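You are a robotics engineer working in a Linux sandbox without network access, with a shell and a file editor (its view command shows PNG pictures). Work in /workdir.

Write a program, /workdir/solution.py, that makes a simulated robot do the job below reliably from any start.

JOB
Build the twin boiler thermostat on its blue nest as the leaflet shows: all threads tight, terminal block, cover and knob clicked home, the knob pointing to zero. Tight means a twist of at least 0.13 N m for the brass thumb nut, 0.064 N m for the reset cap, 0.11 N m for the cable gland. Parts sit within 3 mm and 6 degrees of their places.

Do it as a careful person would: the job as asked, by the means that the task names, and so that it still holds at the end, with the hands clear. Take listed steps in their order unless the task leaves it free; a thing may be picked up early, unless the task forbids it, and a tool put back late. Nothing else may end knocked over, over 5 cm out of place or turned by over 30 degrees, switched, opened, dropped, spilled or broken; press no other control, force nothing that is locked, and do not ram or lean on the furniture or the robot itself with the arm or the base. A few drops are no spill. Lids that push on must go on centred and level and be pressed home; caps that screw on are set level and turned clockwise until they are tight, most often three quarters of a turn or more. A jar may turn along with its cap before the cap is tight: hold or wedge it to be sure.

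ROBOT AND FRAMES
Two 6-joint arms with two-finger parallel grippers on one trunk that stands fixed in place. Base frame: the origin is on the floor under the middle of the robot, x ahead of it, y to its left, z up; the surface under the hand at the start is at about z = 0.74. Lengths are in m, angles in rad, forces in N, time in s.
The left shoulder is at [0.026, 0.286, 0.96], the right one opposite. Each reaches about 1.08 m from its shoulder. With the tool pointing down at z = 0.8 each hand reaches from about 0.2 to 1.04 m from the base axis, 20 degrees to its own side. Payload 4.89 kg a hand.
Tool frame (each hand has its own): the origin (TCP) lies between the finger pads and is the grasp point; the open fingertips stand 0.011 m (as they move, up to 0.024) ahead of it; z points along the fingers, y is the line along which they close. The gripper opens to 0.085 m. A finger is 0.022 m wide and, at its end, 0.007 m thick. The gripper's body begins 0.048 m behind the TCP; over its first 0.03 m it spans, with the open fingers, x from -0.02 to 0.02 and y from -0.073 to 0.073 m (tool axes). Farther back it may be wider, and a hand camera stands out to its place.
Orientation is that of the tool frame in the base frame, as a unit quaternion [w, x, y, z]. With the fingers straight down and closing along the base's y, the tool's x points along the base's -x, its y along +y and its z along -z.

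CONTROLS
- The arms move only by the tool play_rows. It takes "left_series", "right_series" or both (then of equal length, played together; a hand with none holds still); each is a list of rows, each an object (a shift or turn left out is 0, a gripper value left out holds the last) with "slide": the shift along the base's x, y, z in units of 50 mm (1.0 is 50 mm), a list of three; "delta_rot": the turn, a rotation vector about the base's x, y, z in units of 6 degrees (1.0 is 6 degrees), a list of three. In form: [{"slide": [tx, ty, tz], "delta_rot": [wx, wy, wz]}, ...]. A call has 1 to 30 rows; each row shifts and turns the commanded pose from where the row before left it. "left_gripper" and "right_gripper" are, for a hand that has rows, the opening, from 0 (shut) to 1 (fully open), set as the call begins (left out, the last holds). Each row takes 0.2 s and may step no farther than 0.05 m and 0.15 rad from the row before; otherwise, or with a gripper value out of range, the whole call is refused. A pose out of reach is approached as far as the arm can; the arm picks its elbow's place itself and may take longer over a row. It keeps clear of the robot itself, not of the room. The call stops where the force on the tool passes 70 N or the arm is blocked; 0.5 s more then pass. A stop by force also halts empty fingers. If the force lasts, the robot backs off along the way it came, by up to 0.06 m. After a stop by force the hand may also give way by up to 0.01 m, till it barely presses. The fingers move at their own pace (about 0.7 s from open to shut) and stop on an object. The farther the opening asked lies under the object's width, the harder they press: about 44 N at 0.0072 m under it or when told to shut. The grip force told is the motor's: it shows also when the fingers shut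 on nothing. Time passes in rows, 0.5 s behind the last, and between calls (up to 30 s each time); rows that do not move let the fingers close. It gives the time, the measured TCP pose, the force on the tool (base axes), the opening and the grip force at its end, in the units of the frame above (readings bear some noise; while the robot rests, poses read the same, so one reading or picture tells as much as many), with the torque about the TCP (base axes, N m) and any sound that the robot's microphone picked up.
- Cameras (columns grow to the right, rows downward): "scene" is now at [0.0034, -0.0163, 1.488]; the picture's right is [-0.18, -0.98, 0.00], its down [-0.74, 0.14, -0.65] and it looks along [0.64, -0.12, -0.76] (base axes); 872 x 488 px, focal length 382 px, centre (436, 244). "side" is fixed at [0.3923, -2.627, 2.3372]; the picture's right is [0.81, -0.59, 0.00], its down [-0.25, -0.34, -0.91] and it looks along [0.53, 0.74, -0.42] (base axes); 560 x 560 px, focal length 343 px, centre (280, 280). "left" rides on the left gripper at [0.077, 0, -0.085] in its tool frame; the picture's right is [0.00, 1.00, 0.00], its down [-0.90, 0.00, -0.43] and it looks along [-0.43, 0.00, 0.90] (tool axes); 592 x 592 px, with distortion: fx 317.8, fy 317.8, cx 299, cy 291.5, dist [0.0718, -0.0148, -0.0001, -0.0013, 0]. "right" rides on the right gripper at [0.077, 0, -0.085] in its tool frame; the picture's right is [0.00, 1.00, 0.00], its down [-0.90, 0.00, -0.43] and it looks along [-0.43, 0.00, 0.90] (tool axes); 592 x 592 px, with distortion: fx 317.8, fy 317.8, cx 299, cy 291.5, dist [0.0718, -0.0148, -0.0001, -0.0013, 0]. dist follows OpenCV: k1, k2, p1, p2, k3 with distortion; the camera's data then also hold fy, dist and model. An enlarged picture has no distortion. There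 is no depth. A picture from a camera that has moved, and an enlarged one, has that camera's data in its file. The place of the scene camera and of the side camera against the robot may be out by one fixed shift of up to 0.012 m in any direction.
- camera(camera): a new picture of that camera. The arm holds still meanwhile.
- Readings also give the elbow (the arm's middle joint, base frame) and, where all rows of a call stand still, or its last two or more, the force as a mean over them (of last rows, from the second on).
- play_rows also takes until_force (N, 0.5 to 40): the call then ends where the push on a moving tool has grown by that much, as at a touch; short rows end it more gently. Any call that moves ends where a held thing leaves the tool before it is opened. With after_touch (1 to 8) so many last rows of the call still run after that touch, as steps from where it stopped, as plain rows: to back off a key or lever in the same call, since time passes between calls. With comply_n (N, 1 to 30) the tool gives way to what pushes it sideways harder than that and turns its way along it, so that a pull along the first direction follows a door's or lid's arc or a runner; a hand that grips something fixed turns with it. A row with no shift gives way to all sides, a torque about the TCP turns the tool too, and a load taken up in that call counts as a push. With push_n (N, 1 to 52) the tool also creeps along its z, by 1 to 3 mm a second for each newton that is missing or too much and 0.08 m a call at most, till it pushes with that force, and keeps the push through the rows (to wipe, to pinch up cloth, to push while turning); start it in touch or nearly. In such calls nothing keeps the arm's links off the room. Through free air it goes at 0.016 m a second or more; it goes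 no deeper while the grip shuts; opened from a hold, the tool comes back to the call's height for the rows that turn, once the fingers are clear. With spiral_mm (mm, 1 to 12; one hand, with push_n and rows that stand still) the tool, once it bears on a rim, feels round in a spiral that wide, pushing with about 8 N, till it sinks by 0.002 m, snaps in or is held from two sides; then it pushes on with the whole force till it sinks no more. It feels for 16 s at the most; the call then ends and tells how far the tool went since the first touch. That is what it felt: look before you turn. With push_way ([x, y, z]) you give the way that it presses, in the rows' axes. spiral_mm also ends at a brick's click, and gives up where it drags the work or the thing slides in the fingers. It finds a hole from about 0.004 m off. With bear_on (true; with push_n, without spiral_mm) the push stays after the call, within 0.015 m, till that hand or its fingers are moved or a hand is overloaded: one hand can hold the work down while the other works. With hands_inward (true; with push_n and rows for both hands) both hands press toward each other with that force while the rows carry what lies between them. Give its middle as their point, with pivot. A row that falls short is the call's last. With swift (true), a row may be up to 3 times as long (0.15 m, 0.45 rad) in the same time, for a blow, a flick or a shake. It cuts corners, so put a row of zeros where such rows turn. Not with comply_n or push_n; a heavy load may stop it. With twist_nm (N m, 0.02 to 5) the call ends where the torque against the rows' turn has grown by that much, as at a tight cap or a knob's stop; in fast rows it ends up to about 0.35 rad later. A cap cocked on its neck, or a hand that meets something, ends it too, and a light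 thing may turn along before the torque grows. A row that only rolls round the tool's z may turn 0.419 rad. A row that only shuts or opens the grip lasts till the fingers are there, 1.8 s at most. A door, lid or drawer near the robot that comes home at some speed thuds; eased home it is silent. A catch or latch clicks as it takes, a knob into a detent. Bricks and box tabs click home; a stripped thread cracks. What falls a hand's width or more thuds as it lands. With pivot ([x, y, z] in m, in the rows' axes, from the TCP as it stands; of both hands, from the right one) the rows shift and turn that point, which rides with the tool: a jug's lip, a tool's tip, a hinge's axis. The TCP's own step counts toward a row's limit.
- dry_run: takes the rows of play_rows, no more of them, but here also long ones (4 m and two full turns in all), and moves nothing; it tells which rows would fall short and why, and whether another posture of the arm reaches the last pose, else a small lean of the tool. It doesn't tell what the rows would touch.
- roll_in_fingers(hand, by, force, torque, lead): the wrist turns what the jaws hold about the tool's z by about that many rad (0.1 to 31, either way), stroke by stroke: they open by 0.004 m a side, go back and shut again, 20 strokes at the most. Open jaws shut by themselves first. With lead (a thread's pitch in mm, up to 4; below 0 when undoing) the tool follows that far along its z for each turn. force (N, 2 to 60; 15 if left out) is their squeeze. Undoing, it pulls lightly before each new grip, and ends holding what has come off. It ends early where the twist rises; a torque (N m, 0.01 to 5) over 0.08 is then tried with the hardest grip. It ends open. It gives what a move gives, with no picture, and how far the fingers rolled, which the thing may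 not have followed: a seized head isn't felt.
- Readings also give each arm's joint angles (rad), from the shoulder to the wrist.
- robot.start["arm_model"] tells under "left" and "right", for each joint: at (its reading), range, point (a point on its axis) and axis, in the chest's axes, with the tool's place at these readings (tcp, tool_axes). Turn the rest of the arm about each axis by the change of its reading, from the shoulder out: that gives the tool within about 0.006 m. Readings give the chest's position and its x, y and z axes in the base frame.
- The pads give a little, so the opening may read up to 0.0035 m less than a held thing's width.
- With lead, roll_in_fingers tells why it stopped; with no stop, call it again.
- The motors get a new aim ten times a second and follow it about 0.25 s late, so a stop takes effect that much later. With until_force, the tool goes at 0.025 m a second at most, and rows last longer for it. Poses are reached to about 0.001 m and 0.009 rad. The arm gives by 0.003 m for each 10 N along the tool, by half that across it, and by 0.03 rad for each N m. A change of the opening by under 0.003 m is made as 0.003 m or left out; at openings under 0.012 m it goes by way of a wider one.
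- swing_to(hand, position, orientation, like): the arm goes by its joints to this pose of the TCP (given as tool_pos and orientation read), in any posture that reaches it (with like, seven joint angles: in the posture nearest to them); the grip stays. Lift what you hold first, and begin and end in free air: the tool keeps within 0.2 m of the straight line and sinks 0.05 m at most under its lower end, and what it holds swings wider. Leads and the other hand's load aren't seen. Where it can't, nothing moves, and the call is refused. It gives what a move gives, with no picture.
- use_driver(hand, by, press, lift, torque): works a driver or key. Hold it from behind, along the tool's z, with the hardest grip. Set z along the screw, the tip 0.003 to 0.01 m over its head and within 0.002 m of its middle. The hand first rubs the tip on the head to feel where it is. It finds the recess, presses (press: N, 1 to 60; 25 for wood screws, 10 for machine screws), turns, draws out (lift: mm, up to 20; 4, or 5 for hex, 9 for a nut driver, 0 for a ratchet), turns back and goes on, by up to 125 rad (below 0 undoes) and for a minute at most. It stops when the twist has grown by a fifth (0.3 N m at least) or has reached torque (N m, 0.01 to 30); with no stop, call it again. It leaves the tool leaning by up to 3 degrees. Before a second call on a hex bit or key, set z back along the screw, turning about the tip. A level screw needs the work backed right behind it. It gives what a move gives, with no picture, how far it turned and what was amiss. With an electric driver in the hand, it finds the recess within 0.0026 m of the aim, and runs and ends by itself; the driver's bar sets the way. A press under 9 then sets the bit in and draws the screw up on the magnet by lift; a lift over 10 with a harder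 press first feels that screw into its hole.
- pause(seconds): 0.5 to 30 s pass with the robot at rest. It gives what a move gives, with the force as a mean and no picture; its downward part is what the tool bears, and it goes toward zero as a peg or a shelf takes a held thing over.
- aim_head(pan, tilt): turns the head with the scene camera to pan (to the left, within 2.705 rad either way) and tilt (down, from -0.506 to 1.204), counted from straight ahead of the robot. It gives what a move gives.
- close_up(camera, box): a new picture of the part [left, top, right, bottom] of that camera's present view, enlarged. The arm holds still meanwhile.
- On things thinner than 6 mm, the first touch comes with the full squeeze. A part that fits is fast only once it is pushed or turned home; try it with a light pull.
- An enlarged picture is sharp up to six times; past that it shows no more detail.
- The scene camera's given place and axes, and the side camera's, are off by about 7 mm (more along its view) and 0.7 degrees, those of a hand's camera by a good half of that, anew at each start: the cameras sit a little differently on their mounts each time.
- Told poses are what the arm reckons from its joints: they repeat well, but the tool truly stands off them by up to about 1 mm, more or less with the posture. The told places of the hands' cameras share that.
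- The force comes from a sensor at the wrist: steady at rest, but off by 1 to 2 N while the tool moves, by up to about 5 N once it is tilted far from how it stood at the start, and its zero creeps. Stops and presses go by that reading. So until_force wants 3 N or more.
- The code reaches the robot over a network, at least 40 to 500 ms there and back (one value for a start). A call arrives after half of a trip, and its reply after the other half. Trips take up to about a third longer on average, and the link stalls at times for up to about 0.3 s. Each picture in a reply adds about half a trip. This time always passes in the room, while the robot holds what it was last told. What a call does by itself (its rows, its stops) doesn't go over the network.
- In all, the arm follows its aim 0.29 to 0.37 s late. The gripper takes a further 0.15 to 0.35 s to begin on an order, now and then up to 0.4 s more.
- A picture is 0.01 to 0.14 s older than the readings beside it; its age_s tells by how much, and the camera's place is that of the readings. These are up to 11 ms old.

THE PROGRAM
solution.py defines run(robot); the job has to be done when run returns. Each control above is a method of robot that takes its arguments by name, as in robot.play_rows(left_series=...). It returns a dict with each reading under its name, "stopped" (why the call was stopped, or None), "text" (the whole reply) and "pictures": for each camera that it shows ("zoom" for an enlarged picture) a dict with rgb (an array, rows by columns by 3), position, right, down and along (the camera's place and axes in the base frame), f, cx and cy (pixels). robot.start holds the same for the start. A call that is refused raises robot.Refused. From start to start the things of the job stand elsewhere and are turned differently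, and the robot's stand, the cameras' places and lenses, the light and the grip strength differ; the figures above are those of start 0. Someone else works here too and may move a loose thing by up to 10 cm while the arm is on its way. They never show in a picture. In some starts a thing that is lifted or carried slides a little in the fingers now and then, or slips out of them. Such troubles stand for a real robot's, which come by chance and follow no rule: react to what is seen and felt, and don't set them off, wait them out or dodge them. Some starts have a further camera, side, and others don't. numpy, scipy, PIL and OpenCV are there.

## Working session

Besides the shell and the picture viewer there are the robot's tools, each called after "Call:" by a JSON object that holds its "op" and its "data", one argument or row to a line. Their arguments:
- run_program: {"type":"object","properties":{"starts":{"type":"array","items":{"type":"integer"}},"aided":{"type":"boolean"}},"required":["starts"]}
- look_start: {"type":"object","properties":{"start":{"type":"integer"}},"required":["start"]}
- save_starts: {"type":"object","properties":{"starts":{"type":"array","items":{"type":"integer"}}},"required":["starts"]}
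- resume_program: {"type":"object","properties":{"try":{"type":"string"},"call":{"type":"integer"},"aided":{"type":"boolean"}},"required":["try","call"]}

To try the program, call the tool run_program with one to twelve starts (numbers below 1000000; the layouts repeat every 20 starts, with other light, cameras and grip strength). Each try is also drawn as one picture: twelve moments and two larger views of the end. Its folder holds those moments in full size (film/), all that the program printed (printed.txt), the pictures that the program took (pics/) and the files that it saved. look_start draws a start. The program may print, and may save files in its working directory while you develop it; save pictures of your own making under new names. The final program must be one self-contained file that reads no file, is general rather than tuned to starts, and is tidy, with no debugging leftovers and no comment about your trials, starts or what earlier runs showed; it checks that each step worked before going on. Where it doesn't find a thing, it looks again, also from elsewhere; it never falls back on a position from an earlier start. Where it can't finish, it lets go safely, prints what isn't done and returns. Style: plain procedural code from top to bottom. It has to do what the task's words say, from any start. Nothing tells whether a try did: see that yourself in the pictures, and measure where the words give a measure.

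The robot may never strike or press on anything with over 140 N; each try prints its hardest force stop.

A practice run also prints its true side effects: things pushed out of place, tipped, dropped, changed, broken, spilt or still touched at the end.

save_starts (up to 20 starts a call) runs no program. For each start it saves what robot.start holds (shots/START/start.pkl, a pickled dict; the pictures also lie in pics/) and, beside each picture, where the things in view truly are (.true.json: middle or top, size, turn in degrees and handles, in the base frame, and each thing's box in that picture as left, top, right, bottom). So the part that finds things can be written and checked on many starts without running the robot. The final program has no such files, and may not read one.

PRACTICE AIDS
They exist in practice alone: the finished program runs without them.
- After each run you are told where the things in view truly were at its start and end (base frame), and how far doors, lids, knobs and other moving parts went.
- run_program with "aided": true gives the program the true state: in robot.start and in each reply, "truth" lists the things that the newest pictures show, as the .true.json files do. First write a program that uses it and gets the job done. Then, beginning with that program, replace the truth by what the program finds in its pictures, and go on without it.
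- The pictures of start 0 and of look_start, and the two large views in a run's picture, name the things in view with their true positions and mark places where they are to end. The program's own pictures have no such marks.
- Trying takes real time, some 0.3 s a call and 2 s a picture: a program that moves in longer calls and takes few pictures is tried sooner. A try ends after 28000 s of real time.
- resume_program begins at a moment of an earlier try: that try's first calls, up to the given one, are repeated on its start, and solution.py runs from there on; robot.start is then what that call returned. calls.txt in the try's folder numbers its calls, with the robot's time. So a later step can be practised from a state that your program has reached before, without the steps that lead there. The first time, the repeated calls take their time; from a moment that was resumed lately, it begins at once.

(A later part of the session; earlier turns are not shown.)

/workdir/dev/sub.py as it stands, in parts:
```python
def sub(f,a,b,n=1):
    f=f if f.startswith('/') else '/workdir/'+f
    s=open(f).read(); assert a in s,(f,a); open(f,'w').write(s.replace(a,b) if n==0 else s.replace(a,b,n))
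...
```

```bash
cd /workdir; cat src/60_plan.py src/70_handle.py
```

```text
# ---------------------------------------------------------------- choosing grasps and places to put things down

FIELD_LOW, FIELD_STEP, FIELD_SIZE = np.array([-76.0, 0.0, -170.0]), np.array([1.0, 0.5, 1.0]), np.array([194, 184, 208])
ROOMY = 10.0


def padded_boxes(gap, closed):
    """The gripper's boxes, with a safety margin around all but the fingers."""
    boxes = gripper_boxes(gap, closed)
    boxes[2:] += [-2, 2, -2, 2, -2, 2]
    return boxes


@lru_cache(maxsize=4)
def gripper_field(gap, closed):
    """Distances, in tenths of a millimetre, from all that the gripper sweeps as it comes in along its z and closes."""
    grid = [low + step * np.arange(size) for low, step, size in zip(FIELD_LOW, FIELD_STEP, FIELD_SIZE)]
    field = np.full(FIELD_SIZE, 10 * ROOMY, np.int8)
    for x0, x1, y0, y1, _, z1 in padded_boxes(gap, closed):
        x, y, z = (np.clip(10 * np.maximum(low - values, values - high), -50, 10 * ROOMY).astype(np.int8)
                   for values, low, high in zip(grid, (x0, y0, -1000), (x1, y1, z1)))
        np.minimum(field, np.maximum(np.maximum(x[:, None, None], y[:, None]), z), out=field)
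    return field


def room_for_gripper(tools, gap, closed, points):
    """For each tool pose, how far (mm) the gripper stays from these points on its way in."""
    field, room = gripper_field(gap, closed), np.full(len(tools), ROOMY)
    if not len(points):
        return room
    scale, points = (1 / (MM * FIELD_STEP)), np.column_stack([points, np.ones(len(points))]).T.astype(np.float32)
    for first in range(0, len(tools), 100):
        local = (np.linalg.inv(tools[first:first + 100])[:, :3] * scale[:, None]).astype(np.float32) @ points
        np.abs(local[:, 1], out=local[:, 1])
        x, y, z = (np.clip(local[:, i] + np.float32(0.5 - FIELD_LOW[i] / FIELD_STEP[i]), 0, FIELD_SIZE[i] - 1).astype(np.int32)
                   for i in range(3))
        room[first:first + 100] = field.take((x * FIELD_SIZE[1] + y) * FIELD_SIZE[2] + z).min(axis=1) / 10
    return room


def room_over_table(tools, gap, closed):
    """For each tool pose, how far (mm) the gripper stays above the bench."""
    boxes, up = padded_boxes(gap, closed), tools[:, 2, None, :3]
    lowest = np.minimum(up[..., 0] * boxes[:, 0], up[..., 0] * boxes[:, 1]) - np.abs(up[..., 1]) * boxes[:, 3] + up[..., 2] * boxes[:, 5]
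    return (tools[:, 2, 3] - cell.table) / MM + lowest.min(axis=1)


def points_near(things, place, reach):
    """Surface points of these things within reach of a place, thinned out with the distance."""
    points = np.concatenate([np.zeros((0, 3))] + [apply(pose, model.cloud) for model, pose in things])
    distance = np.linalg.norm(points - place, axis=1)
    points, size = points[distance < reach], np.where(distance < 0.06, 1.5 * MM, 5 * MM)[distance < reach]
    points, size = points[np.argsort(-points[:, 2])], size[np.argsort(-points[:, 2])]
    cells = (points / size[:, None] + 2000).astype(np.int64) @ [1, 2 ** 14, 2 ** 28]
    return points[np.unique(cells, return_index=True)[1]]


def pinch_grasps(kind, spot):
    """Tool poses that take a part by one of its pinches, in the part's frame: (pose, cost, whether from straight above)."""
    found = []
    for tilt, roll, aim in product(np.radians(np.arange(-180, 180, 15)), (0,) if kind.round else (0, np.pi), spot.aims):
        rot = turn([0, tilt, 0]) @ DOWN @ turn([0, 0, roll])
        middle = np.array([aim, 0, spot.patch[:, 2].mean()])
        local = (spot.patch - middle) @ rot
        square = abs(np.sin(2 * tilt)) < 0.01
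        depths = (3.5, 4.5, 5.5, 6.5, 8, 10, 13, 17, 22, 28) if square else (4.5, 6.5, 9, 13, 18, 26)
        for side in (0,) if square or spot.width > 50 else (0, -6, 6):
            under = local[np.abs(local[:, 0] - side) < 10.1]
            for depth in (12, 20) if spot.width > 50 else depths:
                tip = under[:, 2].min() + depth
                pressed = under[under[:, 2] < tip - 0.4]
                if tip < under[:, 2].max() + 8:
                    pose = spot.place @ frame(rot, (middle + rot @ [side, 0, tip - fingertip(spot.width)]) * MM)
                    lever = np.linalg.norm(apply(spot.place, (middle + rot @ pressed.mean(axis=0)) * MM)[:2]) / MM
                    hold = 8 / min(depth, 20) + 5 / np.clip(np.linalg.norm(np.ptp(pressed, axis=0)), 1, 20)
                    found.append((pose, hold + lever / 25 + abs(side) / 15, pose[2, 2] < -0.999))
    return found


def grasps_of(kind):
    """All grasps of a kind of part in which the gripper touches it with the pads alone."""
    if kind.grasps is None:
        rows = []
        for spot in kind.pinches:
            grasps = pinch_grasps(kind, spot)
            room = room_for_gripper(np.array([g[0] for g in grasps]), spot.width + 6, spot.width + 3, kind.model.cloud)
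            rows += [(*grasp, spot.width) for grasp, free in zip(grasps, room) if free >= 0.9]
        kind.grasps = SimpleNamespace(**dict(zip(('poses', 'costs', 'from_above', 'widths'), map(np.array, zip(*rows)))))
    return kind.grasps


def levelled(kind, pose):
    """The same pose, with a round part rolled so that its y lies level, or along the nest's if it stands upright."""
    if not kind.round:
        return pose
    axis = pose[:3, 2]
    y = unit(np.cross(UP, axis)) if abs(axis[2]) < 0.99 else unit(np.cross(axis, cell.nest[:3, 0]))
    return frame(np.column_stack([np.cross(y, axis), y, axis]), pose[:3, 3])


def stop_at(pose, base=None, seat=False):
    """A place for a part; base names the fixture that it is to go into or onto there."""
    return SimpleNamespace(pose=pose, base=base, seat=seat, tools=None, costs=None)


def base_things(name):
    """A fixture and the parts that are built onto it."""
    built = [(part.kind.model, part.pose) for part in cell.parts if part.seated and name == 'nest']
    return [cell.fixtures[name], *built] if name else []


def rate_stop(kind, stop, things, maps):
    """Note at a stop, for each hand, grasp and turn of the part, the tool's pose and what it costs to be there."""
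    grasps = grasps_of(kind)
    stop.tools = (levelled(kind, stop.pose) @ kind.turns)[None] @ grasps.poses[:, None]
    stop.costs = np.full((2, *stop.tools.shape[:2]), np.inf)
    points = points_near(things, apply(stop.pose, kind.model.middle), 0.19 + kind.model.radius)
    for width in np.unique(grasps.widths):
        wanted = (grasps.widths == width) & (grasps.from_above | (not stop.seat))
        i, j = np.nonzero(wanted[:, None] & (stop.tools[..., 2, 2] < -0.45))
        room = room_over_table(stop.tools[i, j], width + 6, width + 3)
        i, j, room = i[room > 1], j[room > 1], room[room > 1]
        tools, costs = stop.tools[i, j], []
        for hand in SIDE:
            joints, able, balls = posture(hand, tools)
            able &= posture(hand, tools + frame(np.zeros((3, 3)), 0.1 * UP) - frame(np.zeros((3, 3))))[1]
            able &= np.all(balls[..., 2] > maps[1][grid_index(balls)] + ARM_RADIUS + 0.01, axis=1)
            strain = 0.06 * joints[:, 5] ** 2 + 0.3 / np.maximum(joints[:, 2], 0.1) + 2 * np.maximum(joints[:, 2] - 2.3, 0)
            costs.append(np.where(able, strain + 3 * (1 + tools[:, 2, 2]), np.inf))
        tried = np.isfinite(costs).any(axis=0)
        room[tried] = np.minimum(room[tried], room_for_gripper(tools[tried], width + 6, width + 3, points))
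        stop.costs[:, i, j] = np.array(costs) + np.where(room >= 1, 1.5 / np.clip(room, 1, 7), np.inf)


def part_passes(model, pose, way, things, margin):
    """Whether a part can go from this pose along way, for 0.12 m, without coming nearer to these things than margin."""
    points = points_near(things, apply(pose, model.middle) + 0.06 * way, model.radius + 0.07)
    moved = np.concatenate([points - way * k for k in np.arange(0.003, 0.12, 0.006)])
    return not len(points) or clearance(model, apply(inverse(pose), moved), margin + MM).min() > margin


def way_out(kind, stop, tool_pose, width, others, leaving):
    """A direction in which the gripper can take the part away from a stop (or, turned about, bring it there), or None."""
    back, points = -tool_pose[:3, 2], points_near(others, tool_pose[:3, 3], 0.25)
    flat = unit(back * [1, 1, 0])
    around = [thing for thing in others if not any(thing[1] is pose for _, pose in base_things(stop.base))]
    for way in [UP] + ([back, unit(flat + 0.3 * UP)] if leaving and back[2] < 0.98 else []):
        swept = np.array([shifted(tool_pose, way * k) for k in np.arange(0.004, 0.12, 0.006)])
        if room_for_gripper(swept, width + 6, width + 3, points).min() > 0.5 \
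                and part_passes(kind.model, stop.pose, way, around, -1.2 * MM if leaving else 1.5 * MM):
            return way
    return None


def free_spots(things, count=7):
    """Places on the bench that lie far from everything, in the order of their room."""
    x, y = np.meshgrid(np.arange(-0.46, 0.461, 0.01), np.arange(-0.13, 0.221, 0.01))
    places = apply(cell.nest, np.column_stack([x.ravel(), y.ravel(), 0 * x.ravel()]))
    heights = skylines(things, 0)[0]
    room = cv2.distanceTransform(np.uint8(heights < cell.table + MM), cv2.DIST_L2, 5)[grid_index(places)] * GRID
    room, spots = np.minimum(room, y.ravel() - BENCH_FRONT) - 0.05 * np.abs(x.ravel()), []
    for _ in range(count):
        spots.append(places[room.argmax()])
        room[np.linalg.norm(places - spots[-1], axis=1) < 0.13] = -1
    return spots


def resting_stops(kind, things, away_from=None):
    """The kind's empty holders, and poses on free spots of the bench."""
    stops = [stop_at(cell.fixtures[name][1] @ place, name) for name, place in kind.holders]
    stops = [stop for stop in stops if overlap(kind.model, stop.pose, [t for t in things if t is not cell.fixtures[stop.base]]) < 0.5 * MM]
    for spot, up in product(free_spots(things), kind.stands):
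        for yaw in [0] if kind.round and up[2] == 1 else np.arange(0, 2 * np.pi, np.pi / 4):
            rot = cell.nest[:3, :3] @ turn(UP * yaw) @ aligning(unit(up), UP)
            pose = frame(rot, spot - (rot @ kind.model.middle) * [1, 1, 0] - (kind.model.corners @ rot[2]).min() * UP)
            points = points_near(things, spot, kind.model.radius + 0.03)
            if not len(points) or clearance(kind.model, apply(inverse(pose), points), 0.012).min() > 0.01:
                stops.append(stop_at(pose))
    return [stop for stop in stops if away_from is None or np.linalg.norm((stop.pose[:3, 3] - away_from)[:2]) > 0.13]


def cheapest_chain(kind, stops, goals):
    """The cheapest chain of moves from the first stop to one of the goals: [(from, to, hand, grasp)], and its cost."""
    best = np.array([stop.costs.min(axis=2) for stop in stops], np.float32).reshape(len(stops), -1)
    costs = np.tile(grasps_of(kind).costs, 2).astype(np.float32) + 4
    totals, chains, open_ones = np.where(np.arange(len(stops)) == 0, 0, np.inf), {0: []}, np.ones(len(stops), bool)
    while np.isfinite(totals[open_ones]).any():
        here = np.where(open_ones, totals, np.inf).argmin()
        if any(stops[here] is goal for goal in goals):
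            return chains[here], totals[here]
        open_ones[here] = False
        moves = best + (best[here] + costs)
        for there in np.flatnonzero(totals[here] + moves.min(axis=1) < totals):
            totals[there] = totals[here] + moves[there].min()
            chains[there] = chains[here] + [(stops[here], stops[there], *divmod(moves[there].argmin(), len(costs) // 2))]
    return None, np.inf


def checked_move(kind, chain, things):
    """The first move of a chain if every move's ways in and out are free; what is not free is struck off."""
    moves, grasps = [], grasps_of(kind)
    for source, target, hand, grasp in chain:
        ends = []
        for stop in (source, target):
            pose = stop.tools[grasp, stop.costs[hand, grasp].argmin()]
            way = way_out(kind, stop, pose, grasps.widths[grasp], things, stop is chain[0][0])
            if way is None:
                alike = (stop.tools[..., :3, 2] @ pose[:3, 2] > 0.995) & (stop.tools[..., :3, 0] @ pose[:3, 0] > 0.96)
                stop.costs[:, alike] = np.inf
                return None
            ends.append((pose, way))
        (take, way), (leave, _) = ends
        moves.append(SimpleNamespace(hand=list(SIDE)[hand], width=grasps.widths[grasp], take=take, way=way, leave=leave,
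                                     wanted=leave @ inverse(take) @ source.pose, target=target, moves=len(chain)))
    return moves[0]


def plan_move(part, goals, things):
    """The next move that takes a part toward one of the goals, by way of other stops where need be; or None."""
    kind, maps = part.kind, skylines(things, 0.005)
    stops = [stop_at(part.pose, part.base), *goals]
    for stop in stops:
        rate_stop(kind, stop, things, maps)
    if not np.isfinite(stops[0].costs).any():
        return None
    for direct in (True, False):
        if not direct:
            for stop in resting_stops(kind, things):
                rate_stop(kind, stop, things, maps)
                stops.append(stop)
        for _ in range(60):
            chain, cost = cheapest_chain(kind, stops, goals)
            if chain is None or direct and cost > 16:
                break
            move = checked_move(kind, chain, things)
            if move:
                move.cost = cost
                return move
    return None


# ---------------------------------------------------------------- taking a part and putting it down


def part_picture(hand, kind, pose, margin=6 * MM):
    return picture_of(hand, apply(pose, kind.model.corners), margin)


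def refit(kind, pose, views, reach, spread, others=()):
    """As fit_pose, but a round part keeps its roll."""
    new, score = fit_pose(kind.model, pose, views, reach, spread, others)
    return (frame(aligning(pose[:3, 2], new[:3, 2]) @ pose[:3, :3], new[:3, 3]) if kind.round else new), score


def settled(kind, pose):
    """The pose set exactly on one of the part's flat sides if it stands that way on the bench, and whether it does."""
    up = max(np.eye(3), key=lambda axis: abs(axis @ pose[2, :3]))
    up = pose[:3, :3] @ up * np.sign(up @ pose[2, :3])
    on_bench = apply(pose, kind.model.corners)[:, 2].min() < cell.table + 2 * MM
    if not on_bench or angle(up, UP) > min(0.1, 1.2 * MM / kind.model.radius) or kind.round and abs(pose[2, 2]) < 0.9:
        return pose, False
    pivot = frame(pos=apply(pose, kind.model.middle))
    return pivot @ frame(aligning(up, UP)) @ inverse(pivot) @ pose, True


def relocate(part, views, reach):
    """Fit a part that lies where it was last seen to new pictures. Tells whether they bear it out."""
    pose, flat = settled(part.kind, part.pose)
    tilt = 0.002 if flat else 0.04
    others = obstacles(part)
    pose, score = refit(part.kind, pose, views, reach, [0.003, 0.003, 0.001, tilt, tilt, 0.08], others)
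    there = score > 0.3 and colour_score(part.kind.model, pose, views, others) > 0.15
    if there:
        part.pose = pose
    return there


def riding(view):
    """A hand's picture as taken in the frame of its tool."""
    return SimpleNamespace(**{**vars(view), 'told': CAMERA_MOUNT, 'blockers': [(view.blockers[0][0], np.eye(4))]})


def look_in_hand(part, gripped_now=False):
    """Measure how the held part sits between the fingers. Tells whether it is there."""
    view = riding(part_picture(part.hand, part.kind, tool(part.hand) @ part.in_hand))
    if gripped_now:
        part.in_hand, part.clarity = refit(part.kind, part.in_hand, [view], 2.5 * MM, [0.0005, 0.002, 0.0002, 0.01, 0.01, 0.05])
        part.first_look = refit(part.kind, part.in_hand, [view], 1.4 * MM, [0.003, 0.001, 0.003, 0.02, 0.1, 0.02])[0], part.in_hand
        return True
    loose, score = refit(part.kind, part.first_look[0], [view], 5 * MM, [0.003, 0.001, 0.003, 0.02, 0.1, 0.02])
    slide = loose @ inverse(part.first_look[0])
    if apart(part.kind, slide @ part.first_look[1], part.in_hand) > (4 if part.kind.name == 'sensor' else 1.5) * MM:
        part.in_hand = slide @ part.first_look[1]
    return score > 0.5 * part.clarity


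def clear_pose(hand, pose, way, gap, least=0.03):
    """The nearest pose along way at which the hand is above everything, or None if the arm doesn't get there."""
    poses = np.array([shifted(pose, way * k) for k in np.arange(least, 0.3, 0.005)])
    lifts = lift_needed(hand, poses, hand_points(hand, gap), skylines(obstacles(), 0.02), 0.02, cell.table + LOWEST_FLIGHT)
    good = np.flatnonzero((lifts == 0) & posture(hand, poses)[1])
    return poses[good[0]] if len(good) else None


def feel_to(hand, goal, force=6.0, step=0.005):
    """Go straight to goal unless something is met. Tells whether nothing was."""
    return move(hand, goal, step, until_force=force)


def withdraw(hand, way, distance):
    """Back a hand away, slowly at first."""
    start = tool(hand)
    steps = np.concatenate([[0.002, 0.005, 0.01, 0.018], np.arange(0.03, distance, 0.02), [distance]])
    return play(hand, [shifted(start, way * k) for k in steps[steps <= distance]])


def take(part, plan):
    """Look at a part, grip it as planned and lift it. Tells whether it is in the hand."""
    hand, gap, back = plan.hand, plan.width + 6, -plan.take[:3, 2]
    grip, planned = inverse(part.pose) @ plan.take, part.pose
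    entry = clear_pose(hand, plan.take, back, gap, 0.06)
    if entry is None or not travel(hand, entry, gap):
        return False
    views = [part_picture(hand, part.kind, part.pose, 10 * MM)]
    if not relocate(part, views, 3 * MM):
        part.pose = None
        return False
    if apart(part.kind, planned, part.pose) > 3 * MM:
        return False
    rise = np.linalg.norm(entry[:3, 3] - plan.take[:3, 3])
    move(hand, shifted(part.pose @ grip, back * 0.05), 0.025)
    free = feel_to(hand, shifted(part.pose @ grip, back * 0.015))
    if free:
        views.append(part_picture(hand, part.kind, part.pose))
        free = relocate(part, views, 1.4 * MM) and feel_to(hand, part.pose @ grip, step=0.004)
    if free:
        set_gap(hand, 0)
    if not free or not -4 < finger_gap(hand) - plan.width < 1.5:
        set_gap(hand, gap)
        withdraw(hand, back, rise)
        return False
    cell.held, part.hand, part.in_hand, part.width = part, hand, inverse(tool(hand)) @ part.pose, plan.width
    part.base, part.seated = None, False
    look_in_hand(part, gripped_now=True)
    return withdraw(hand, plan.way, 0.07 if plan.way[2] > 0.99 else 0.12)


def base_picture(hand, part, wanted):
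    reach = min(part.kind.model.radius + 0.04, 0.1)
    foot = apply(wanted, part.kind.model.middle)
    return picture_of(hand, foot + reach * np.array(list(product((-1, 1), (-1, 1), (0,)))) @ cell.nest[:3, :3].T * 0.8, 0.01)


def lookout(part, wanted, things):
    """A pose above the place where the held part is wanted from which the camera sees past the part."""
    points = points_near(things, wanted[:3, 3], part.kind.model.radius + 0.03)[::20]
    for side in (0, 0.05, -0.05, 0.09, -0.09, 0.13, -0.13, 0):
        pose = clear_pose(part.hand, wanted @ inverse(part.in_hand) @ frame(pos=(0, side, 0)), UP, part.width)
        if pose is not None:
            back = inverse(pose @ part.in_hand)
            if not len(points) or hidden(part.kind.model, apply(back, points), apply(back @ pose, CAMERA_MOUNT[:3, 3])).mean() < 0.3:
                break
    return pose


def hover_height(model, pose, things):
    """How far above this pose a part is still 5 mm from the things that it goes onto."""
    points = points_near(things, apply(pose, model.middle), model.radius + 0.1)
    for height in np.arange(0.1, 0.008, -0.001):
        if clearance(model, apply(inverse(shifted(pose, height * UP)), points), 6 * MM).min(initial=1) < 5 * MM:
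            return height + MM
    return 0.008


def bring(part, plan):
    """Carry the held part to just above its place and line it up. Gives the part's pose there, or None."""
    hand, wanted, things = part.hand, plan.wanted, base_things(plan.target.base)
    pose = lookout(part, wanted, things)
    if pose is None or not travel(hand, pose) or not look_in_hand(part):
        return None
    views, height = [], hover_height(part.kind.model, wanted, things)
    for closer in (True, False):
        if things:
            views.append(base_picture(hand, part, wanted))
            motion, _ = fit_group(things, frame(pos=plan.wanted[:3, 3]), views, 2.5 * MM, [0.002, 0.002, 0.001, 0.001, 0.001, 0.01])
            wanted = motion @ plan.wanted
        goal = shifted(wanted @ inverse(part.in_hand), height * UP)
        if closer:
            if not travel(hand, shifted(goal, 0.015 * UP)) or not feel_to(hand, goal) or not look_in_hand(part):
                return None
    move(hand, goal)
    return wanted


def lower(part, wanted, force):
    """Let the held part down until it bears on something. Gives its height over the place where it is wanted."""
    goal = wanted @ inverse(part.in_hand)
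    feel_to(part.hand, shifted(goal, -0.007 * UP), force, 0.003)
    return tool(part.hand)[2, 3] - goal[2, 3]


def let_go(part):
    """Open the fingers and draw them away from the part."""
    hand = part.hand
    part.pose, cell.held = tool(hand) @ part.in_hand, None
    set_gap(hand, part.width + 6)
    withdraw(hand, -tool(hand)[:3, 2], 0.06)


def put(part, plan):
    """Set the held part down as planned and look whether it stayed there."""
    wanted = bring(part, plan)
    if wanted is None:
        return False
    short = lower(part, wanted, 8 if plan.target.base else 4)
    print('  short', round(short * 1000, 2))
    if plan.target.seat:
        fasten(part, wanted, short)
    let_go(part)
    there = relocate(part, [part_picture(part.hand, part.kind, part.pose, 10 * MM)], 3 * MM)
    print('  there', there, apart(part.kind, part.pose, wanted) * 1000)
    part.base, part.seated = plan.target.base, plan.target.seat
    if plan.target.base:
        part.pose = plan.wanted
    return there


def fasten(part, wanted, short):
    hand = part.hand
    if part.kind.name in ('terminal', 'cover', 'knob'):
        play(hand, [tool(hand)] * 10, push_n=35)
        print('  pushed', (tool(hand) @ part.in_hand - wanted)[2, 3] * 1000)
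    if part.kind.name in ('nut', 'gland', 'cap'):
        order('roll_in_fingers', hand=hand, by=25, force=20, torque={'nut': 0.18, 'gland': 0.15, 'cap': 0.09}[part.kind.name], lead=1.0)
        print('  rolled', (tool(hand) @ part.in_hand - wanted)[2, 3] * 1000)
```

```bash
cd /workdir; cat dev/harness.py dev/main1.py dev/exp1.py dev/build.sh dev/env.py dev/ov.py dev/sub.py
```

```text
# ================================================================ DEV HARNESS
import os, sys, pickle, time, glob
sys.path.insert(0,'/workdir/dev')
np.set_printoptions(precision=2,suppress=True,linewidth=170)
_src=open('/workdir/dev/env.py').read(); exec(_src[_src.index('def overlay'):_src.index('def rectify')])
H=SimpleNamespace(cmd={},n=0,t=0,log=open('log.txt','w'),pic=0,start=int(os.getcwd().split('start')[-1].split('_')[0]),t0=time.time(),last=None)
os.makedirs('ov',exist_ok=True); os.makedirs('vw',exist_ok=True)
_print=print
def print(*a,**k):
    _print(*a,**k); _print(*a,file=H.log,flush=True)
def log(*a): _print(*a,file=H.log,flush=True)
_order=order
def order(name,**a):
    hh=a.get('hand') or a.get('camera') or ('left' if 'left_series' in a else 'right')
    raw=lambda:frame(Rotation.from_quat(np.roll(cell.reading[hh+'_orientation'],-1)).as_matrix(),cell.reading[hh+'_tool_pos'])
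    if hh in SIDE and hh not in H.cmd: H.cmd[hh]=raw()
    r=_order(name,**a); err=''
    if hh in SIDE:
        for row in a.get(hh+'_series',[]): H.cmd[hh]=frame(turn(np.radians(6*np.array(row['delta_rot'])))@H.cmd[hh][:3,:3],H.cmd[hh][:3,3]+.05*np.array(row['slide']))
        err=f"e{(raw()-H.cmd[hh])[:3,3]*1000}{np.degrees(rotvec(raw()[:3,:3]@H.cmd[hh][:3,:3].T))}"
        if r['stopped'] or 'push_n' in a or name=='roll_in_fingers' or np.linalg.norm((raw()-H.cmd[hh])[:3,3])>.005: H.cmd[hh]=raw(); err+='!'
        if name=='close_up': log('      pic',err)
    H.n+=1; H.t=r.get('t',H.t); H.last=r
    if name!='close_up':
        h=a.get('hand') or ('left' if 'left_series' in a else 'right')
        rest={k:(len(v) if k.endswith('series') else round(v,3) if isinstance(v,float) else v) for k,v in a.items()}
        extra={k:v for k,v in r.items() if not k.startswith(('left','right','chest','head','pictures','text','truth')) and k!='t' and v}
        p=apply(inverse(cell.nest),tool(h)[:3,3])*1000 if cell.nest is not None else 0
        log(f"    #{H.n} {H.t:.1f} {name} {rest} -> {p} F{np.array(r[h+'_ft_force']).round(1)} Tz{r[h+'_wrist_torque'][2]:.3f} gap{finger_gap(h):.1f} g{r[h+'_gripper_force']:.0f} {err}",{k:str(v)[:90] for k,v in extra.items()} or '')
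        if name!='play_rows' or 'push_n' in a or 'twist_nm' in a or 'ound' in r['text'] or ('!' in err and not r['stopped']): log('       |',' / '.join(l for l in r['text'].split('\n') if not l.startswith(('left_','right_','chest','head','t:','truth')))[:700])
    return r
MODELS={id(k.model):n for n,k in KINDS.items()}; MODELS.update({id(m):n for n,(m,_) in FIXTURES.items()})
def keepview(v):
    if not hasattr(v,'file'):
        v.file=f'vw/{H.n}.pkl'
    return v.file
def delta(new,old,model):
    d=(apply(new,model.middle)-apply(old,model.middle))*1000; return f"d{d} r{np.degrees(rotvec(new[:3,:3]@old[:3,:3].T))}"
def snap(tag,view,items,others=()):
    im=overlay(view,items,None,420,others,k=1,rad=9); cv2.putText(im,f'{H.n} {tag}',(3,14),0,.5,(0,255,255),1,cv2.LINE_AA)
    H.pic+=1; cv2.imwrite(f'ov/{H.n:04d}_{H.pic:04d}_{tag.split()[0]}.jpg',im,[cv2.IMWRITE_JPEG_QUALITY,85])
def dump(tag,**kw):
    def enc(x):
        if isinstance(x,SimpleNamespace) and hasattr(x,'rgb'):
            return dict(view=1,png=cv2.imencode('.jpg',x.rgb[...,::-1],[cv2.IMWRITE_JPEG_QUALITY,97,cv2.IMWRITE_JPEG_SAMPLING_FACTOR,cv2.IMWRITE_JPEG_SAMPLING_FACTOR_444])[1],f=x.f,centre=x.centre,told=x.told,camera=x.camera,blockers=enc(x.blockers),tool=getattr(x,'tool',None),gap=finger_gap(x.camera) if x.camera in SIDE else 0)
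        if isinstance(x,SimpleNamespace) and hasattr(x,'slabs'): return ('model',MODELS.get(id(x),'leaflet' if x is LEAFLET else 'panel' if x is BACK_PANEL else 'gripper'))
        if isinstance(x,(list,tuple)): return [enc(y) for y in x]
        return x
    pickle.dump(dict({k:enc(v) for k,v in kw.items()},mount=dict(MOUNT_ERROR),cream=dict(CREAM),nest=cell.nest),open(f'vw/{H.n:04d}_{H.pic:04d}_{tag}.pkl','wb'))
_refit=refit
def refit(kind,pose,views,reach,spread,others=()):
    new,s=_refit(kind,pose,views,reach,spread,others); ride=views[-1].told is CAMERA_MOUNT
    log(f"      fit {kind.name}{' in hand' if ride else ''} v{len(views)} {delta(new,pose,kind.model)} s{s:.2f}"+(f" at {apply(new,kind.model.middle)*1000}" if ride else ''))
    snap(f"{kind.name}{' hand' if ride else ''} {s:.2f}",views[-1],[(kind.model,new)],others); dump(kind.name,views=views,pose=pose,new=new,others=others,ride=ride); return new,s
_fit_group=fit_group
def fit_group(things,pivot,views,reach,spread,others=()):
    m,s=_fit_group(things,pivot,views,reach,spread,others)
    if sys._getframe(1).f_code.co_name!='fit_pose':
        log(f"      group v{len(views)} d{(apply(m,pivot[:3,3])-pivot[:3,3])*1000} r{np.degrees(rotvec(m[:3,:3]))} s{s:.2f}")
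        snap(f'group {s:.2f}',views[-1],[(a,m@b) for a,b in things]); dump('group',views=views,things=things,pivot=pivot,motion=m)
    return m,s
_plan_move=plan_move
def plan_move(part,goals,things):
    t=time.time(); m=_plan_move(part,goals,things)
    tl=lambda T:f"{np.degrees(np.arccos(min(1,-T[2,2]))):.0f}"
    if m is None: print('  no plan',part.kind.name)
    else: print(f"  [{H.n} t{H.t:.0f} r{time.time()-H.t0:.0f}] plan {part.kind.name} at {apply(inverse(cell.nest)@part.pose,part.kind.model.middle)*1000} {m.hand} w{m.width:.0f} z{apply(inverse(part.pose)@m.take,[0,0,fingertip(m.width)*MM])[2]*1000:.1f} {tl(m.take)}>{tl(m.leave)} way{m.way[2]:.1f} n{m.moves} to {m.target.base} c{m.cost:.0f} {time.time()-t:.0f}s")
    return m
def checkpoint(tag):
    if cell.held is not None: return
    st={k:v for k,v in vars(cell).items() if k not in('robot','parts','walls','fixtures','views')}
    st['parts']=[{**vars(p),'kind':p.kind.name} for p in cell.parts]; st['leaflet']=cell.walls[0][1]
    os.makedirs('/workdir/keep/ck',exist_ok=True); pickle.dump((st,dict(MOUNT_ERROR),dict(CREAM),H.n),open(f'/workdir/keep/ck/{H.start}_{H.t:.2f}.pkl','wb'))
    print(f'CHECKPOINT call {H.n} t {H.t:.2f} {tag}')
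def restore(robot):
    H.t=robot.start['t']
    if H.t==0: return False
    f=min(glob.glob(f'/workdir/keep/ck/{H.start}_*.pkl'),key=lambda f:abs(float(f.split('_')[-1][:-4])-H.t)); print('restore',f,H.t)
    st,m,c,H.n=pickle.load(open(f,'rb')); MOUNT_ERROR.update(m); CREAM.update(c); lf=st.pop('leaflet'); parts=st.pop('parts'); vars(cell).update(st); set_nest(cell.nest)
    cell.walls=[(LEAFLET,lf),(BACK_PANEL,cell.nest)]; cell.parts=[SimpleNamespace(**{**p,'kind':KINDS[p['kind']]}) for p in parts]
    cell.reading.update({k:v for k,v in robot.start.items() if k.startswith(tuple(SIDE))}); return True
def cached_survey():
    exec(_src[_src.index('def load_survey'):_src.index('LAYOUTS=')].replace("    d['truth']=","    #"),globals())
    L=H.start%20; d=survey(L); cal=pickle.load(open(f'/workdir/keep/survey/cal{L}.pkl','rb'))
    for h in SIDE: balance(h,[v for v in d['vs'] if v.camera==h]); cell.offset[h]=cell.nest[:3,3]-cal[h][1][:3,3]; cell.drift[h]=cell.offset[h].copy()
    lf,found=pickle.load(open(f'/workdir/keep/survey/found{L}.pkl','rb'))
    cell.walls=[(LEAFLET,lf),(BACK_PANEL,cell.nest)]; cell.parts=[SimpleNamespace(kind=KINDS[n],pose=p,base=None,seated=False) for n,p in found]
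    travel('left',park_pose('left')); cell.working=None; travel('right',park_pose('right')); cell.working=None
def shift_part(part,goals):
    for _ in range(5):
        plan=plan_move(part,goals(),obstacles(part))
        if plan is None: return False
        if not take(part,plan):
            print('  take failed')
            if part.pose is None or cell.held: return False
            continue
        if not put(part,plan): print('  put failed'); return cell.held is None and plan.moves==1
        if plan.moves==1: return True
        checkpoint('hop')
def run(robot):
    cell.robot=robot; cell.reading=dict(robot.start)
    if not restore(robot): cached_survey()
    for part in [p for p in cell.parts if p.kind.name=='sensor' and not p.base]:
        if not shift_part(part,lambda:[s for s in resting_stops(part.kind,obstacles(part)) if s.base]): return
        checkpoint('staged')
    for name,seat in STEPS[sum(p.seated for p in cell.parts):UPTO]:
        part=[p for p in cell.parts if p.kind.name==name and not p.seated][0]
        if not shift_part(part,lambda:[stop_at(cell.nest@ON_NEST@seat,'nest',True)]): return
        checkpoint(name)
exec(open('/workdir/dev/main1.py').read().split('def run')[0])
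def spin(hand,total,step,**o):
    n=int(np.ceil(abs(total)/step)); start=tool(hand); r0=cell.reading[hand+'_joint angles'][-1]
    rows=[{'delta_rot':(start[:3,2]*np.degrees(total/n)/6).tolist()}]*n
    r=order('play_rows',**{hand+'_series':rows},**o); return r, cell.reading[hand+'_joint angles'][-1]-r0
def roll_of(hand): return posture(hand,tool(hand)[None])[0][0,5]
def height(part,wanted):
    v=part_picture(part.hand,part.kind,wanted,8*MM); v.blockers=v.blockers[:1]
    p=tool(part.hand)@part.in_hand; p=frame(wanted[:3,:3],[*wanted[:2,3],p[2,3]])
    if part.kind.name=='gland': p=frame((tool(part.hand)@part.in_hand)[:3,:3],p[:3,3])
    p,s=refit(part.kind,p,[v],2.5*MM,[.0002,.0002,.003,.001,.001,.001]); return (p[2,3]-wanted[2,3])*1000
def overtighten(part,wanted):
    hand=part.hand
    for tq in (.05,.08,.12,.16,.22,.3,.4,.55,.75):
        if roll_of(hand)>1.5 or finger_gap(hand)>part.width+2:
            set_gap(hand,part.width+6); spin(hand,-2.5-roll_of(hand),.41); set_gap(hand,0)
        a=order('pause',seconds=.5)[hand+'_wrist_torque'][2]
        r,d=spin(hand,.75,.025,twist_nm=tq)
        print(f"  twist {tq} turned {d:.3f} Tz {a:.3f} -> {r[hand+'_wrist_torque'][2]:.3f} stopped {bool(r['stopped'])} heard {r.get('heard')}")
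        if r.get('heard') or not r['stopped']: break
        set_gap(hand,part.width+6); set_gap(hand,0)
_fasten=fasten
def fasten(part,wanted,short):
    hand=part.hand
    if part.kind.name not in('nut','gland','cap'): return _fasten(part,wanted,short)
    if part.kind.name=='nut' and wanted[1,3]>cell.nest[1,3]:
        for k in range(4):
            r=order('roll_in_fingers',hand=hand,by=31,force=15,torque=.17,lead=0.8); print('  ',{k:v for k,v in r.items() if k not in('text','pictures') and not k.startswith(('left','right','chest','head'))},height(part,wanted))
            if r['stopped'] or float(r['fingers rolled'])<15: break
    else:
        z=tool(hand)[2,3]
        for k in range(10):
            if k==0: move(hand,shifted(tool(hand),-1*MM*UP))
            r,d=spin(hand,2.85-roll_of(hand),.41,twist_nm=.05); T=r[hand+'_wrist_torque'][2]; F=r[hand+'_ft_force']
            set_gap(hand,part.width+6); h=height(part,wanted)
            print(f"  stroke {k} turned {d:.2f} Tz {T} F {F} stopped {r['stopped']} heard {r.get('heard')} h {h:.2f}")
            if r['stopped']: break
            spin(hand,-2.85-roll_of(hand),.41,**{})
            g=tool(hand); g[2,3]=(wanted@inverse(part.in_hand))[2,3]+h*MM-.5*MM; play(hand,[g]); set_gap(hand,part.width-4)
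    overtighten(part,wanted); print('  final h',height(part,wanted))
def run(robot):
    cell.robot=robot; cell.reading=dict(robot.start)
    if not restore(robot): cached_survey()
    todo=[s for s in STEPS if s[0] in (('chassis','bridge','nut') if H.start==20 else ('chassis','cover','gland','cap'))]
    for name,seat in todo[sum(p.seated for p in cell.parts):]:
        part=[p for p in cell.parts if p.kind.name==name and not p.seated][0]
        if not shift_part(part,lambda:[stop_at(cell.nest@ON_NEST@seat,'nest',True)]): return
        checkpoint(name)
#!/bin/bash
# build.sh [main file] [extra python line]
cd /workdir; cat src/*.py > solution.py
if [ -n "$1" ]; then cat dev/harness.py dev/$1.py >> solution.py; echo "$2" >> solution.py; fi
python3 -m py_compile solution.py
"""dev: exec the source files into one namespace"""
import glob,sys,pickle,time,os,json
sys.path.insert(0,'/workdir/dev')
for _f in sorted(glob.glob('/workdir/src/*.py')): exec(compile(open(_f).read(),_f,'exec'))
np.set_printoptions(precision=3,suppress=True,linewidth=170)
from sheet import sheet
def overlay(view,items,crop=None,size=None,others=(),k=2,col=(255,0,255),rad=12):
    im=cv2.resize(view.rgb[...,::-1],None,fx=k,fy=k,interpolation=cv2.INTER_CUBIC); U=[np.zeros((0,2))]
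    for model,pose in items:
        local=inverse(eye_pose(view))@pose
        ch=facing_edges(model,inverse(local)[:3,3]); ch=ch[unblocked(view,model,pose,model.points[ch],[o for o in items if o[1] is not pose]+list(others))]
        U.append((pixels(view,apply(local,model.points[ch]))+.5)*k-.5)
    U=np.concatenate(U)
    lo=np.zeros(2,int); hi=np.array(im.shape[1::-1])
    if crop and len(U):
        c=(U.min(0)+U.max(0))/2; r=min((U.max(0)-U.min(0)).max()/2*float(crop)*1.1+8,hi.min()/2); lo=np.clip(c-r,0,hi-2*r).astype(int); hi=lo+int(2*r)
    im=im[lo[1]:hi[1],lo[0]:hi[0]]; s=(size or 592)/im.shape[1]; im=cv2.resize(im,None,fx=s,fy=s,interpolation=cv2.INTER_AREA if s<1 else cv2.INTER_CUBIC)
    for u in (U-lo+.5)*s-.5: cv2.circle(im,tuple((u*16).round().astype(int).tolist()),rad,col,-1,cv2.LINE_AA,4)
    return im
def rectify(view,pose,xr,yr,k,z=0):
    X,Y=np.meshgrid(np.arange(xr[0],xr[1],1/k),np.arange(yr[1],yr[0],-1/k)); P=np.stack([X,Y,X*0+z],-1)*MM
    return lookup(view.rgb,pixels(view,apply(inverse(eye_pose(view))@pose,P)))[...,::-1].copy()
def load_survey(s):
    d=pickle.load(open(f'/workdir/keep/survey/{s}.pkl','rb'))
    for i,v in enumerate(d['views']):
        v.rgb=cv2.imdecode(v.png,1)[...,::-1].copy(); v.i=i; v.whole=None
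        if v.camera in SIDE: v.blockers=[(gripper_shape(round(v.gap),6),v.tool)]
    return d
def survey(L):
    d=load_survey(L); cal=pickle.load(open(f'/workdir/keep/survey/cal{L}.pkl','rb'))
    for h in cal: MOUNT_ERROR[h]=cal[h][0]
    N=cal['right'][1].copy(); N[:3,3]=(N[:3,3]+cal['left'][1][:3,3])/2; set_nest(N); cell.table=N[2,3]
    d['vs']=[v for v in d['views'] if v.tag in('survey','near')]
    for v in d['views']:
        if v.camera in SIDE: v.told=shifted(v.told,N[:3,3]-cal[v.camera][1][:3,3]); v.blockers=[(m,shifted(p,N[:3,3]-cal[v.camera][1][:3,3])) for m,p in v.blockers]
    d['truth']=json.load(open(f'/workdir/shots/{L}/pics/000_scene.true.json'))['things']
    return d
LAYOUTS=(0,1,2,3,4,5,6,7,8,9,12,16)
import sys,glob,cv2,os
sys.path.insert(0,'/workdir/dev')
from sheet import sheet
d=glob.glob(f'/workdir/runs/{sys.argv[1]}*')[0] if not os.path.isdir('/workdir/runs/'+sys.argv[1]) else '/workdir/runs/'+sys.argv[1]
a,b=int(sys.argv[2]),int(sys.argv[3]); pat=sys.argv[4] if len(sys.argv)>4 else ''
F=[f for f in sorted(glob.glob(d+'/ov/*.jpg')) if a<=int(os.path.basename(f)[:4])<=b and pat in os.path.basename(f)]
F=list({os.path.basename(f)[:4]:f for f in F}.values())
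n=len(F); sheet([cv2.imread(f) for f in F],'/workdir/view/s.jpg',4 if n<=12 else 5 if n<=20 else 6 if n<=30 else 8,420 if n<=12 else 360 if n<=20 else 300 if n<=30 else 240)
def sub(f,a,b,n=1):
    f=f if f.startswith('/') else '/workdir/'+f
    s=open(f).read(); assert a in s,(f,a); open(f,'w').write(s.replace(a,b) if n==0 else s.replace(a,b,n))
def between(f,a,b,new):
    """replace from the start of a up to (not including) b; b=None: to the end"""
    f=f if f.startswith('/') else '/workdir/'+f
    s=open(f).read(); i=s.index(a); j=len(s) if b is None else s.index(b,i+1); open(f,'w').write(s[:i]+new+s[j:])
```

```bash
cd /workdir; python3 - <<'E'
import sys; sys.path.insert(0,'dev')
from sub import sub
sub('dev/harness.py',"np.array(row['delta_rot'])","np.array(row.get('delta_rot',[0,0,0.]))")
sub('dev/harness.py',"np.array(row['slide'])","np.array(row.get('slide',[0,0,0.]))")
E
dev/build.sh exp1; ls runs; tail -30 runs/010_start20/log.txt | cut -c1-400
```

```text
002_start0
003_start0
004_start0
005_start0
006_start12
006_start16
007_start20
007_start21
007_start22
007_start23
007_start24
007_start25
007_start26
007_start27
007_start28
007_start29
008_start20
008_start23
009_start23
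010_start20
010_start25
    #56 97.4 play_rows {'left_series': 7} -> [-73.26   0.31 209.9 ] F[-0.4 -0.2 -0.9] Tz-0.010 gap20.0 g43 e[ 0.03  0.2  -1.  ][ 0.1  -0.03 -0.02] 
      pic e[ 0.03  0.2  -1.  ][ 0.1  -0.03 -0.02]
      fit nut in hand v1 d[-0.19  0.04  0.27] r[ 0.13  0.04 -0.01] s0.84 at [-1.67 -0.09 24.21]
      pic e[ 0.03  0.2  -1.  ][ 0.1  -0.03 -0.02]
      group v1 d[ 1.03 -1.51 -1.4 ] r[0.01 0.03 0.18] s0.60
    #59 100.1 play_rows {'left_series': 2} -> [-70.69   0.91 185.9 ] F[ 0.3 -0.2 -0.6] Tz0.010 gap20.0 g43 e[ 0.02 -0.28 -0.  ][-0.25 -0.49 -0.29] 
    #60 101.6 play_rows {'left_series': 4, 'until_force': 6.0} -> [-70.97   1.   170.5 ] F[-0.4 -0.6 -0.2] Tz0.010 gap20.0 g43 e[ 0.1  -0.46  0.6 ][-0.01 -0.38 -0.15] 
      pic e[ 0.1  -0.46  0.6 ][-0.01 -0.38 -0.15]
      fit nut in hand v1 d[-0.27  0.03  0.35] r[ 0.12 -0.16 -0.01] s0.85 at [-1.75 -0.1  24.3 ]
      pic e[ 0.1  -0.46  0.6 ][-0.01 -0.38 -0.15]
      group v2 d[ 0.9  -1.5  -0.96] r[0.01 0.06 0.19] s0.57
    #63 103.6 play_rows {'left_series': 1} -> [-71.94   0.3  169.73] F[-0.2 -0.7 -0.7] Tz0.000 gap20.0 g42 e[-0.39  0.31  0.  ][ 0.22 -0.31 -0.03] 
    #64 105.4 play_rows {'left_series': 8, 'until_force': 8} -> [-71.03   0.6  161.53] F[-0.6  0.2  0.5] Tz-0.010 gap20.0 g42 e[-0.59  0.19 13.2 ][ 0.31 -0.43 -0.06]! {'stopped': 'stopped in row 6 (left hand): the force on the tool changed by as much as was asked; the c', 'stopped in row 6 (left hand)': 'the force on the tool changed by as much as was asked; the commanded pose now lies on the '}
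  short 6.2
    #65 168.0 roll_in_fingers {'hand': 'left', 'by': 31, 'force': 15, 'torque': 0.17, 'lead': 0.8} -> [-71.83   0.89 159.13] F[-0.3 -0.1 -0.3] Tz0.000 gap29.6 g0 e[ 0.3  0.8 -2.4][  -0.09    0.04 -100.67]! {'fingers rolled': '17.453', 'strokes': '7'}
       | fingers rolled: 17.453 / strokes: 7
      pic e[0. 0. 0.][0. 0. 0.]
      fit nut v1 d[-0.05  0.4   2.66] r[-0. -0. -0.] s0.57
   {'stopped': None, 't': 168.0, 'fingers rolled': 17.453, 'strokes': 7} 6.79288301844605
    #67 230.0 roll_in_fingers {'hand': 'left', 'by': 31, 'force': 15, 'torque': 0.17, 'lead': 0.8} -> [-71.45  -0.3  158.47] F[ 0.1  0.  -0.3] Tz0.000 gap29.2 g0 e[-0.9  0.  -1. ][ 0.79  0.26 -0.35]! {'fingers rolled': '15.708', 'strokes': '6'}
       | fingers rolled: 15.708 / strokes: 6
      pic e[0. 0. 0.][0. 0. 0.]
      fit nut v1 d[-0.    0.21  1.93] r[-0. -0.  0.] s0.34
   {'stopped': None, 't': 230.0, 'fingers rolled': 15.708, 'strokes': 6} 4.778418199847478
    #69 265.7 roll_in_fingers {'hand': 'left', 'by': 31, 'force': 15, 'torque': 0.17, 'lead': 0.8} -> [-71.33   1.56 157.68] F[-0.1 -0.3 -0.2] Tz0.010 gap29.6 g0 e[ 1.5 -0.5 -0.5][  0.6   -1.53 162.07]! {'stopped': 'the twist at the wrist rose to the torque asked for', 'fingers rolled': '4.433', 'strokes': '4'}
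       | fingers rolled: 4.433 / strokes: 4 / stopped: the twist at the wrist rose to the torque asked for
      pic e[0. 0. 0.][0. 0. 0.]
      fit nut v1 d[ 0.12  0.57 -0.84] r[-0.  0.  0.] s0.51
   {'stopped': 'the twist at the wrist rose to the torque asked for', 't': 265.7, 'fingers rolled': 4.433, 'strokes': 4} 1.630366100923486
    #71 267.9 play_rows {'left_series': 1, 'left_gripper': 0.302} -> [-71.7    1.48 157.8 ] F[ 0.1 -0.2 -0.1] Tz0.000 gap25.6 g0 e[0. 0. 0.][0. 0. 0.] 
```

```bash
cd /workdir; sed -i "s/if part.kind.name=='nut' and wanted\[1,3\]>cell.nest\[1,3\]:/if False:/" dev/exp1.py; dev/build.sh exp1
```

```text
(no output)
```

Call:
{"op": "resume_program", "data": {
  "try": "010_start20",
  "call": 45
}}

```text
start 20: the program ran to its end; ended at 259 s after 100 calls; force stops 0; side effects: none; picture: runs/011_start20/film.png
truly, at the start (base frame, m): thermostat chassis middle [0.559, 0.173, 0.78], turned -7.0 degrees; bulb sensor middle [0.8, -0.14, 0.751], turned -67.0 degrees; ceramic switch deck middle [0.513, 0.284, 0.755], turned 158.0 degrees; push pin middle [0.642, 0.251, 0.75], turned -19.0 degrees; copper contact blade middle [0.706, 0.134, 0.744], turned -132.0 degrees; return spring middle [0.593, -0.355, 0.747], turned 161.0 degrees; bulb sensor middle [0.809, 0.146, 0.751], turned 60.0 degrees; ceramic switch deck middle [0.82, -0.03, 0.755], turned -9.0 degrees; push pin middle [0.809, 0.221, 0.75], turned 91.0 degrees; copper contact blade middle [0.749, 0.347, 0.744], turned -154.0 degrees; return spring middle [0.578, -0.326, 0.747], turned -27.0 degrees; spindle bridge middle [0.495, -0.019, 0.765], turned 89.0 degrees; dial bezel middle [0.693, -0.434, 0.744], turned -135.0 degrees; terminal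 block middle [0.786, -0.403, 0.748], turned 20.0 degrees; brass thumb nut middle [0.498, 0.045, 0.746], turned -123.0 degrees; brass thumb nut middle [0.545, -0.027, 0.745], turned 171.0 degrees
truly, at the end (base frame, m): thermostat chassis middle [0.67, -0.1, 0.845], turned -90.0 degrees; bulb sensor middle [0.8, -0.14, 0.751], turned -67.0 degrees; ceramic switch deck middle [0.513, 0.284, 0.755], turned 158.0 degrees; push pin middle [0.642, 0.251, 0.75], turned -19.0 degrees; copper contact blade middle [0.706, 0.134, 0.744], turned -132.0 degrees; return spring middle [0.593, -0.355, 0.747], turned 161.0 degrees; bulb sensor middle [0.809, 0.146, 0.751], turned 60.0 degrees; ceramic switch deck middle [0.82, -0.03, 0.755], turned -9.0 degrees; push pin middle [0.809, 0.221, 0.75], turned 91.0 degrees; copper contact blade middle [0.749, 0.347, 0.744], turned -154.0 degrees; return spring middle [0.578, -0.326, 0.747], turned -27.0 degrees; spindle bridge middle [0.67, -0.088, 0.885], turned -90.0 degrees; dial bezel middle [0.693, -0.434, 0.744], turned -135.0 degrees; terminal block middle [0.786, -0.403, 0.748], turned 20.0 degrees; brass thumb nut middle [0.67, -0.148, 0.878], turned -104.0 degrees; brass thumb nut middle [0.67, -0.028, 0.878], turned 4.0 degrees
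restore /workdir/keep/ck/20_74.80.pkl 74.8
  [45 t75 r147] plan nut at [ -73.27 -125.27    4.42] left w20 z3.7 2>0 way1.0 n1 to nest c8 0s
  short 6.78
  stroke 0 turned -2.01 Tz 0.01 F [-3.1, 0.9, 3.1] stopped None heard None h 8.32
  stroke 1 turned -5.71 Tz 0.0 F [0.1, -0.5, 0.3] stopped None heard None h 7.70
  stroke 2 turned -5.70 Tz -0.01 F [-0.4, -0.8, 0.1] stopped None heard None h 7.37
  stroke 3 turned -0.55 Tz -0.02 F [-1.0, -0.3, 0.0] stopped stopped in row 3 (left hand): the torque grew by the amount asked; the commanded pose is now the measured one heard None h 8.01
  twist 0.05 turned -0.747 Tz 0.000 -> 0.010 stopped False heard None
  final h 7.8460840201263204
  there True 5.829467051601025
CHECKPOINT call 95 t 165.80 nut
  [95 t166 r401] plan nut at [-145.57 -171.8     6.08] right w20 z3.7 10>0 way1.0 n1 to nest c7 0s
  short 4.26
  stroke 0 turned 3.15 Tz 0.03 F [0.5, 0.6, 3.9] stopped None heard None h 4.75
  stroke 1 turned 5.70 Tz 0.02 F [1.3, -0.4, -0.5] stopped None heard None h 4.25
  stroke 2 turned 5.70 Tz 0.01 F [0.1, 1.1, -0.6] stopped None heard None h 3.48
  stroke 3 turned 3.76 Tz 0.01 F [0.2, 0.2, 0.1] stopped stopped in row 11 (right hand): the torque grew by the amount asked; the commanded pose is now the measured one heard None h 2.55
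  twist 0.05 turned 0.745 Tz 0.030 -> 0.020 stopped False heard None
  final h 2.470291993565077
  there True 2.0179418137341005
CHECKPOINT call 145 t 258.90 nut
```

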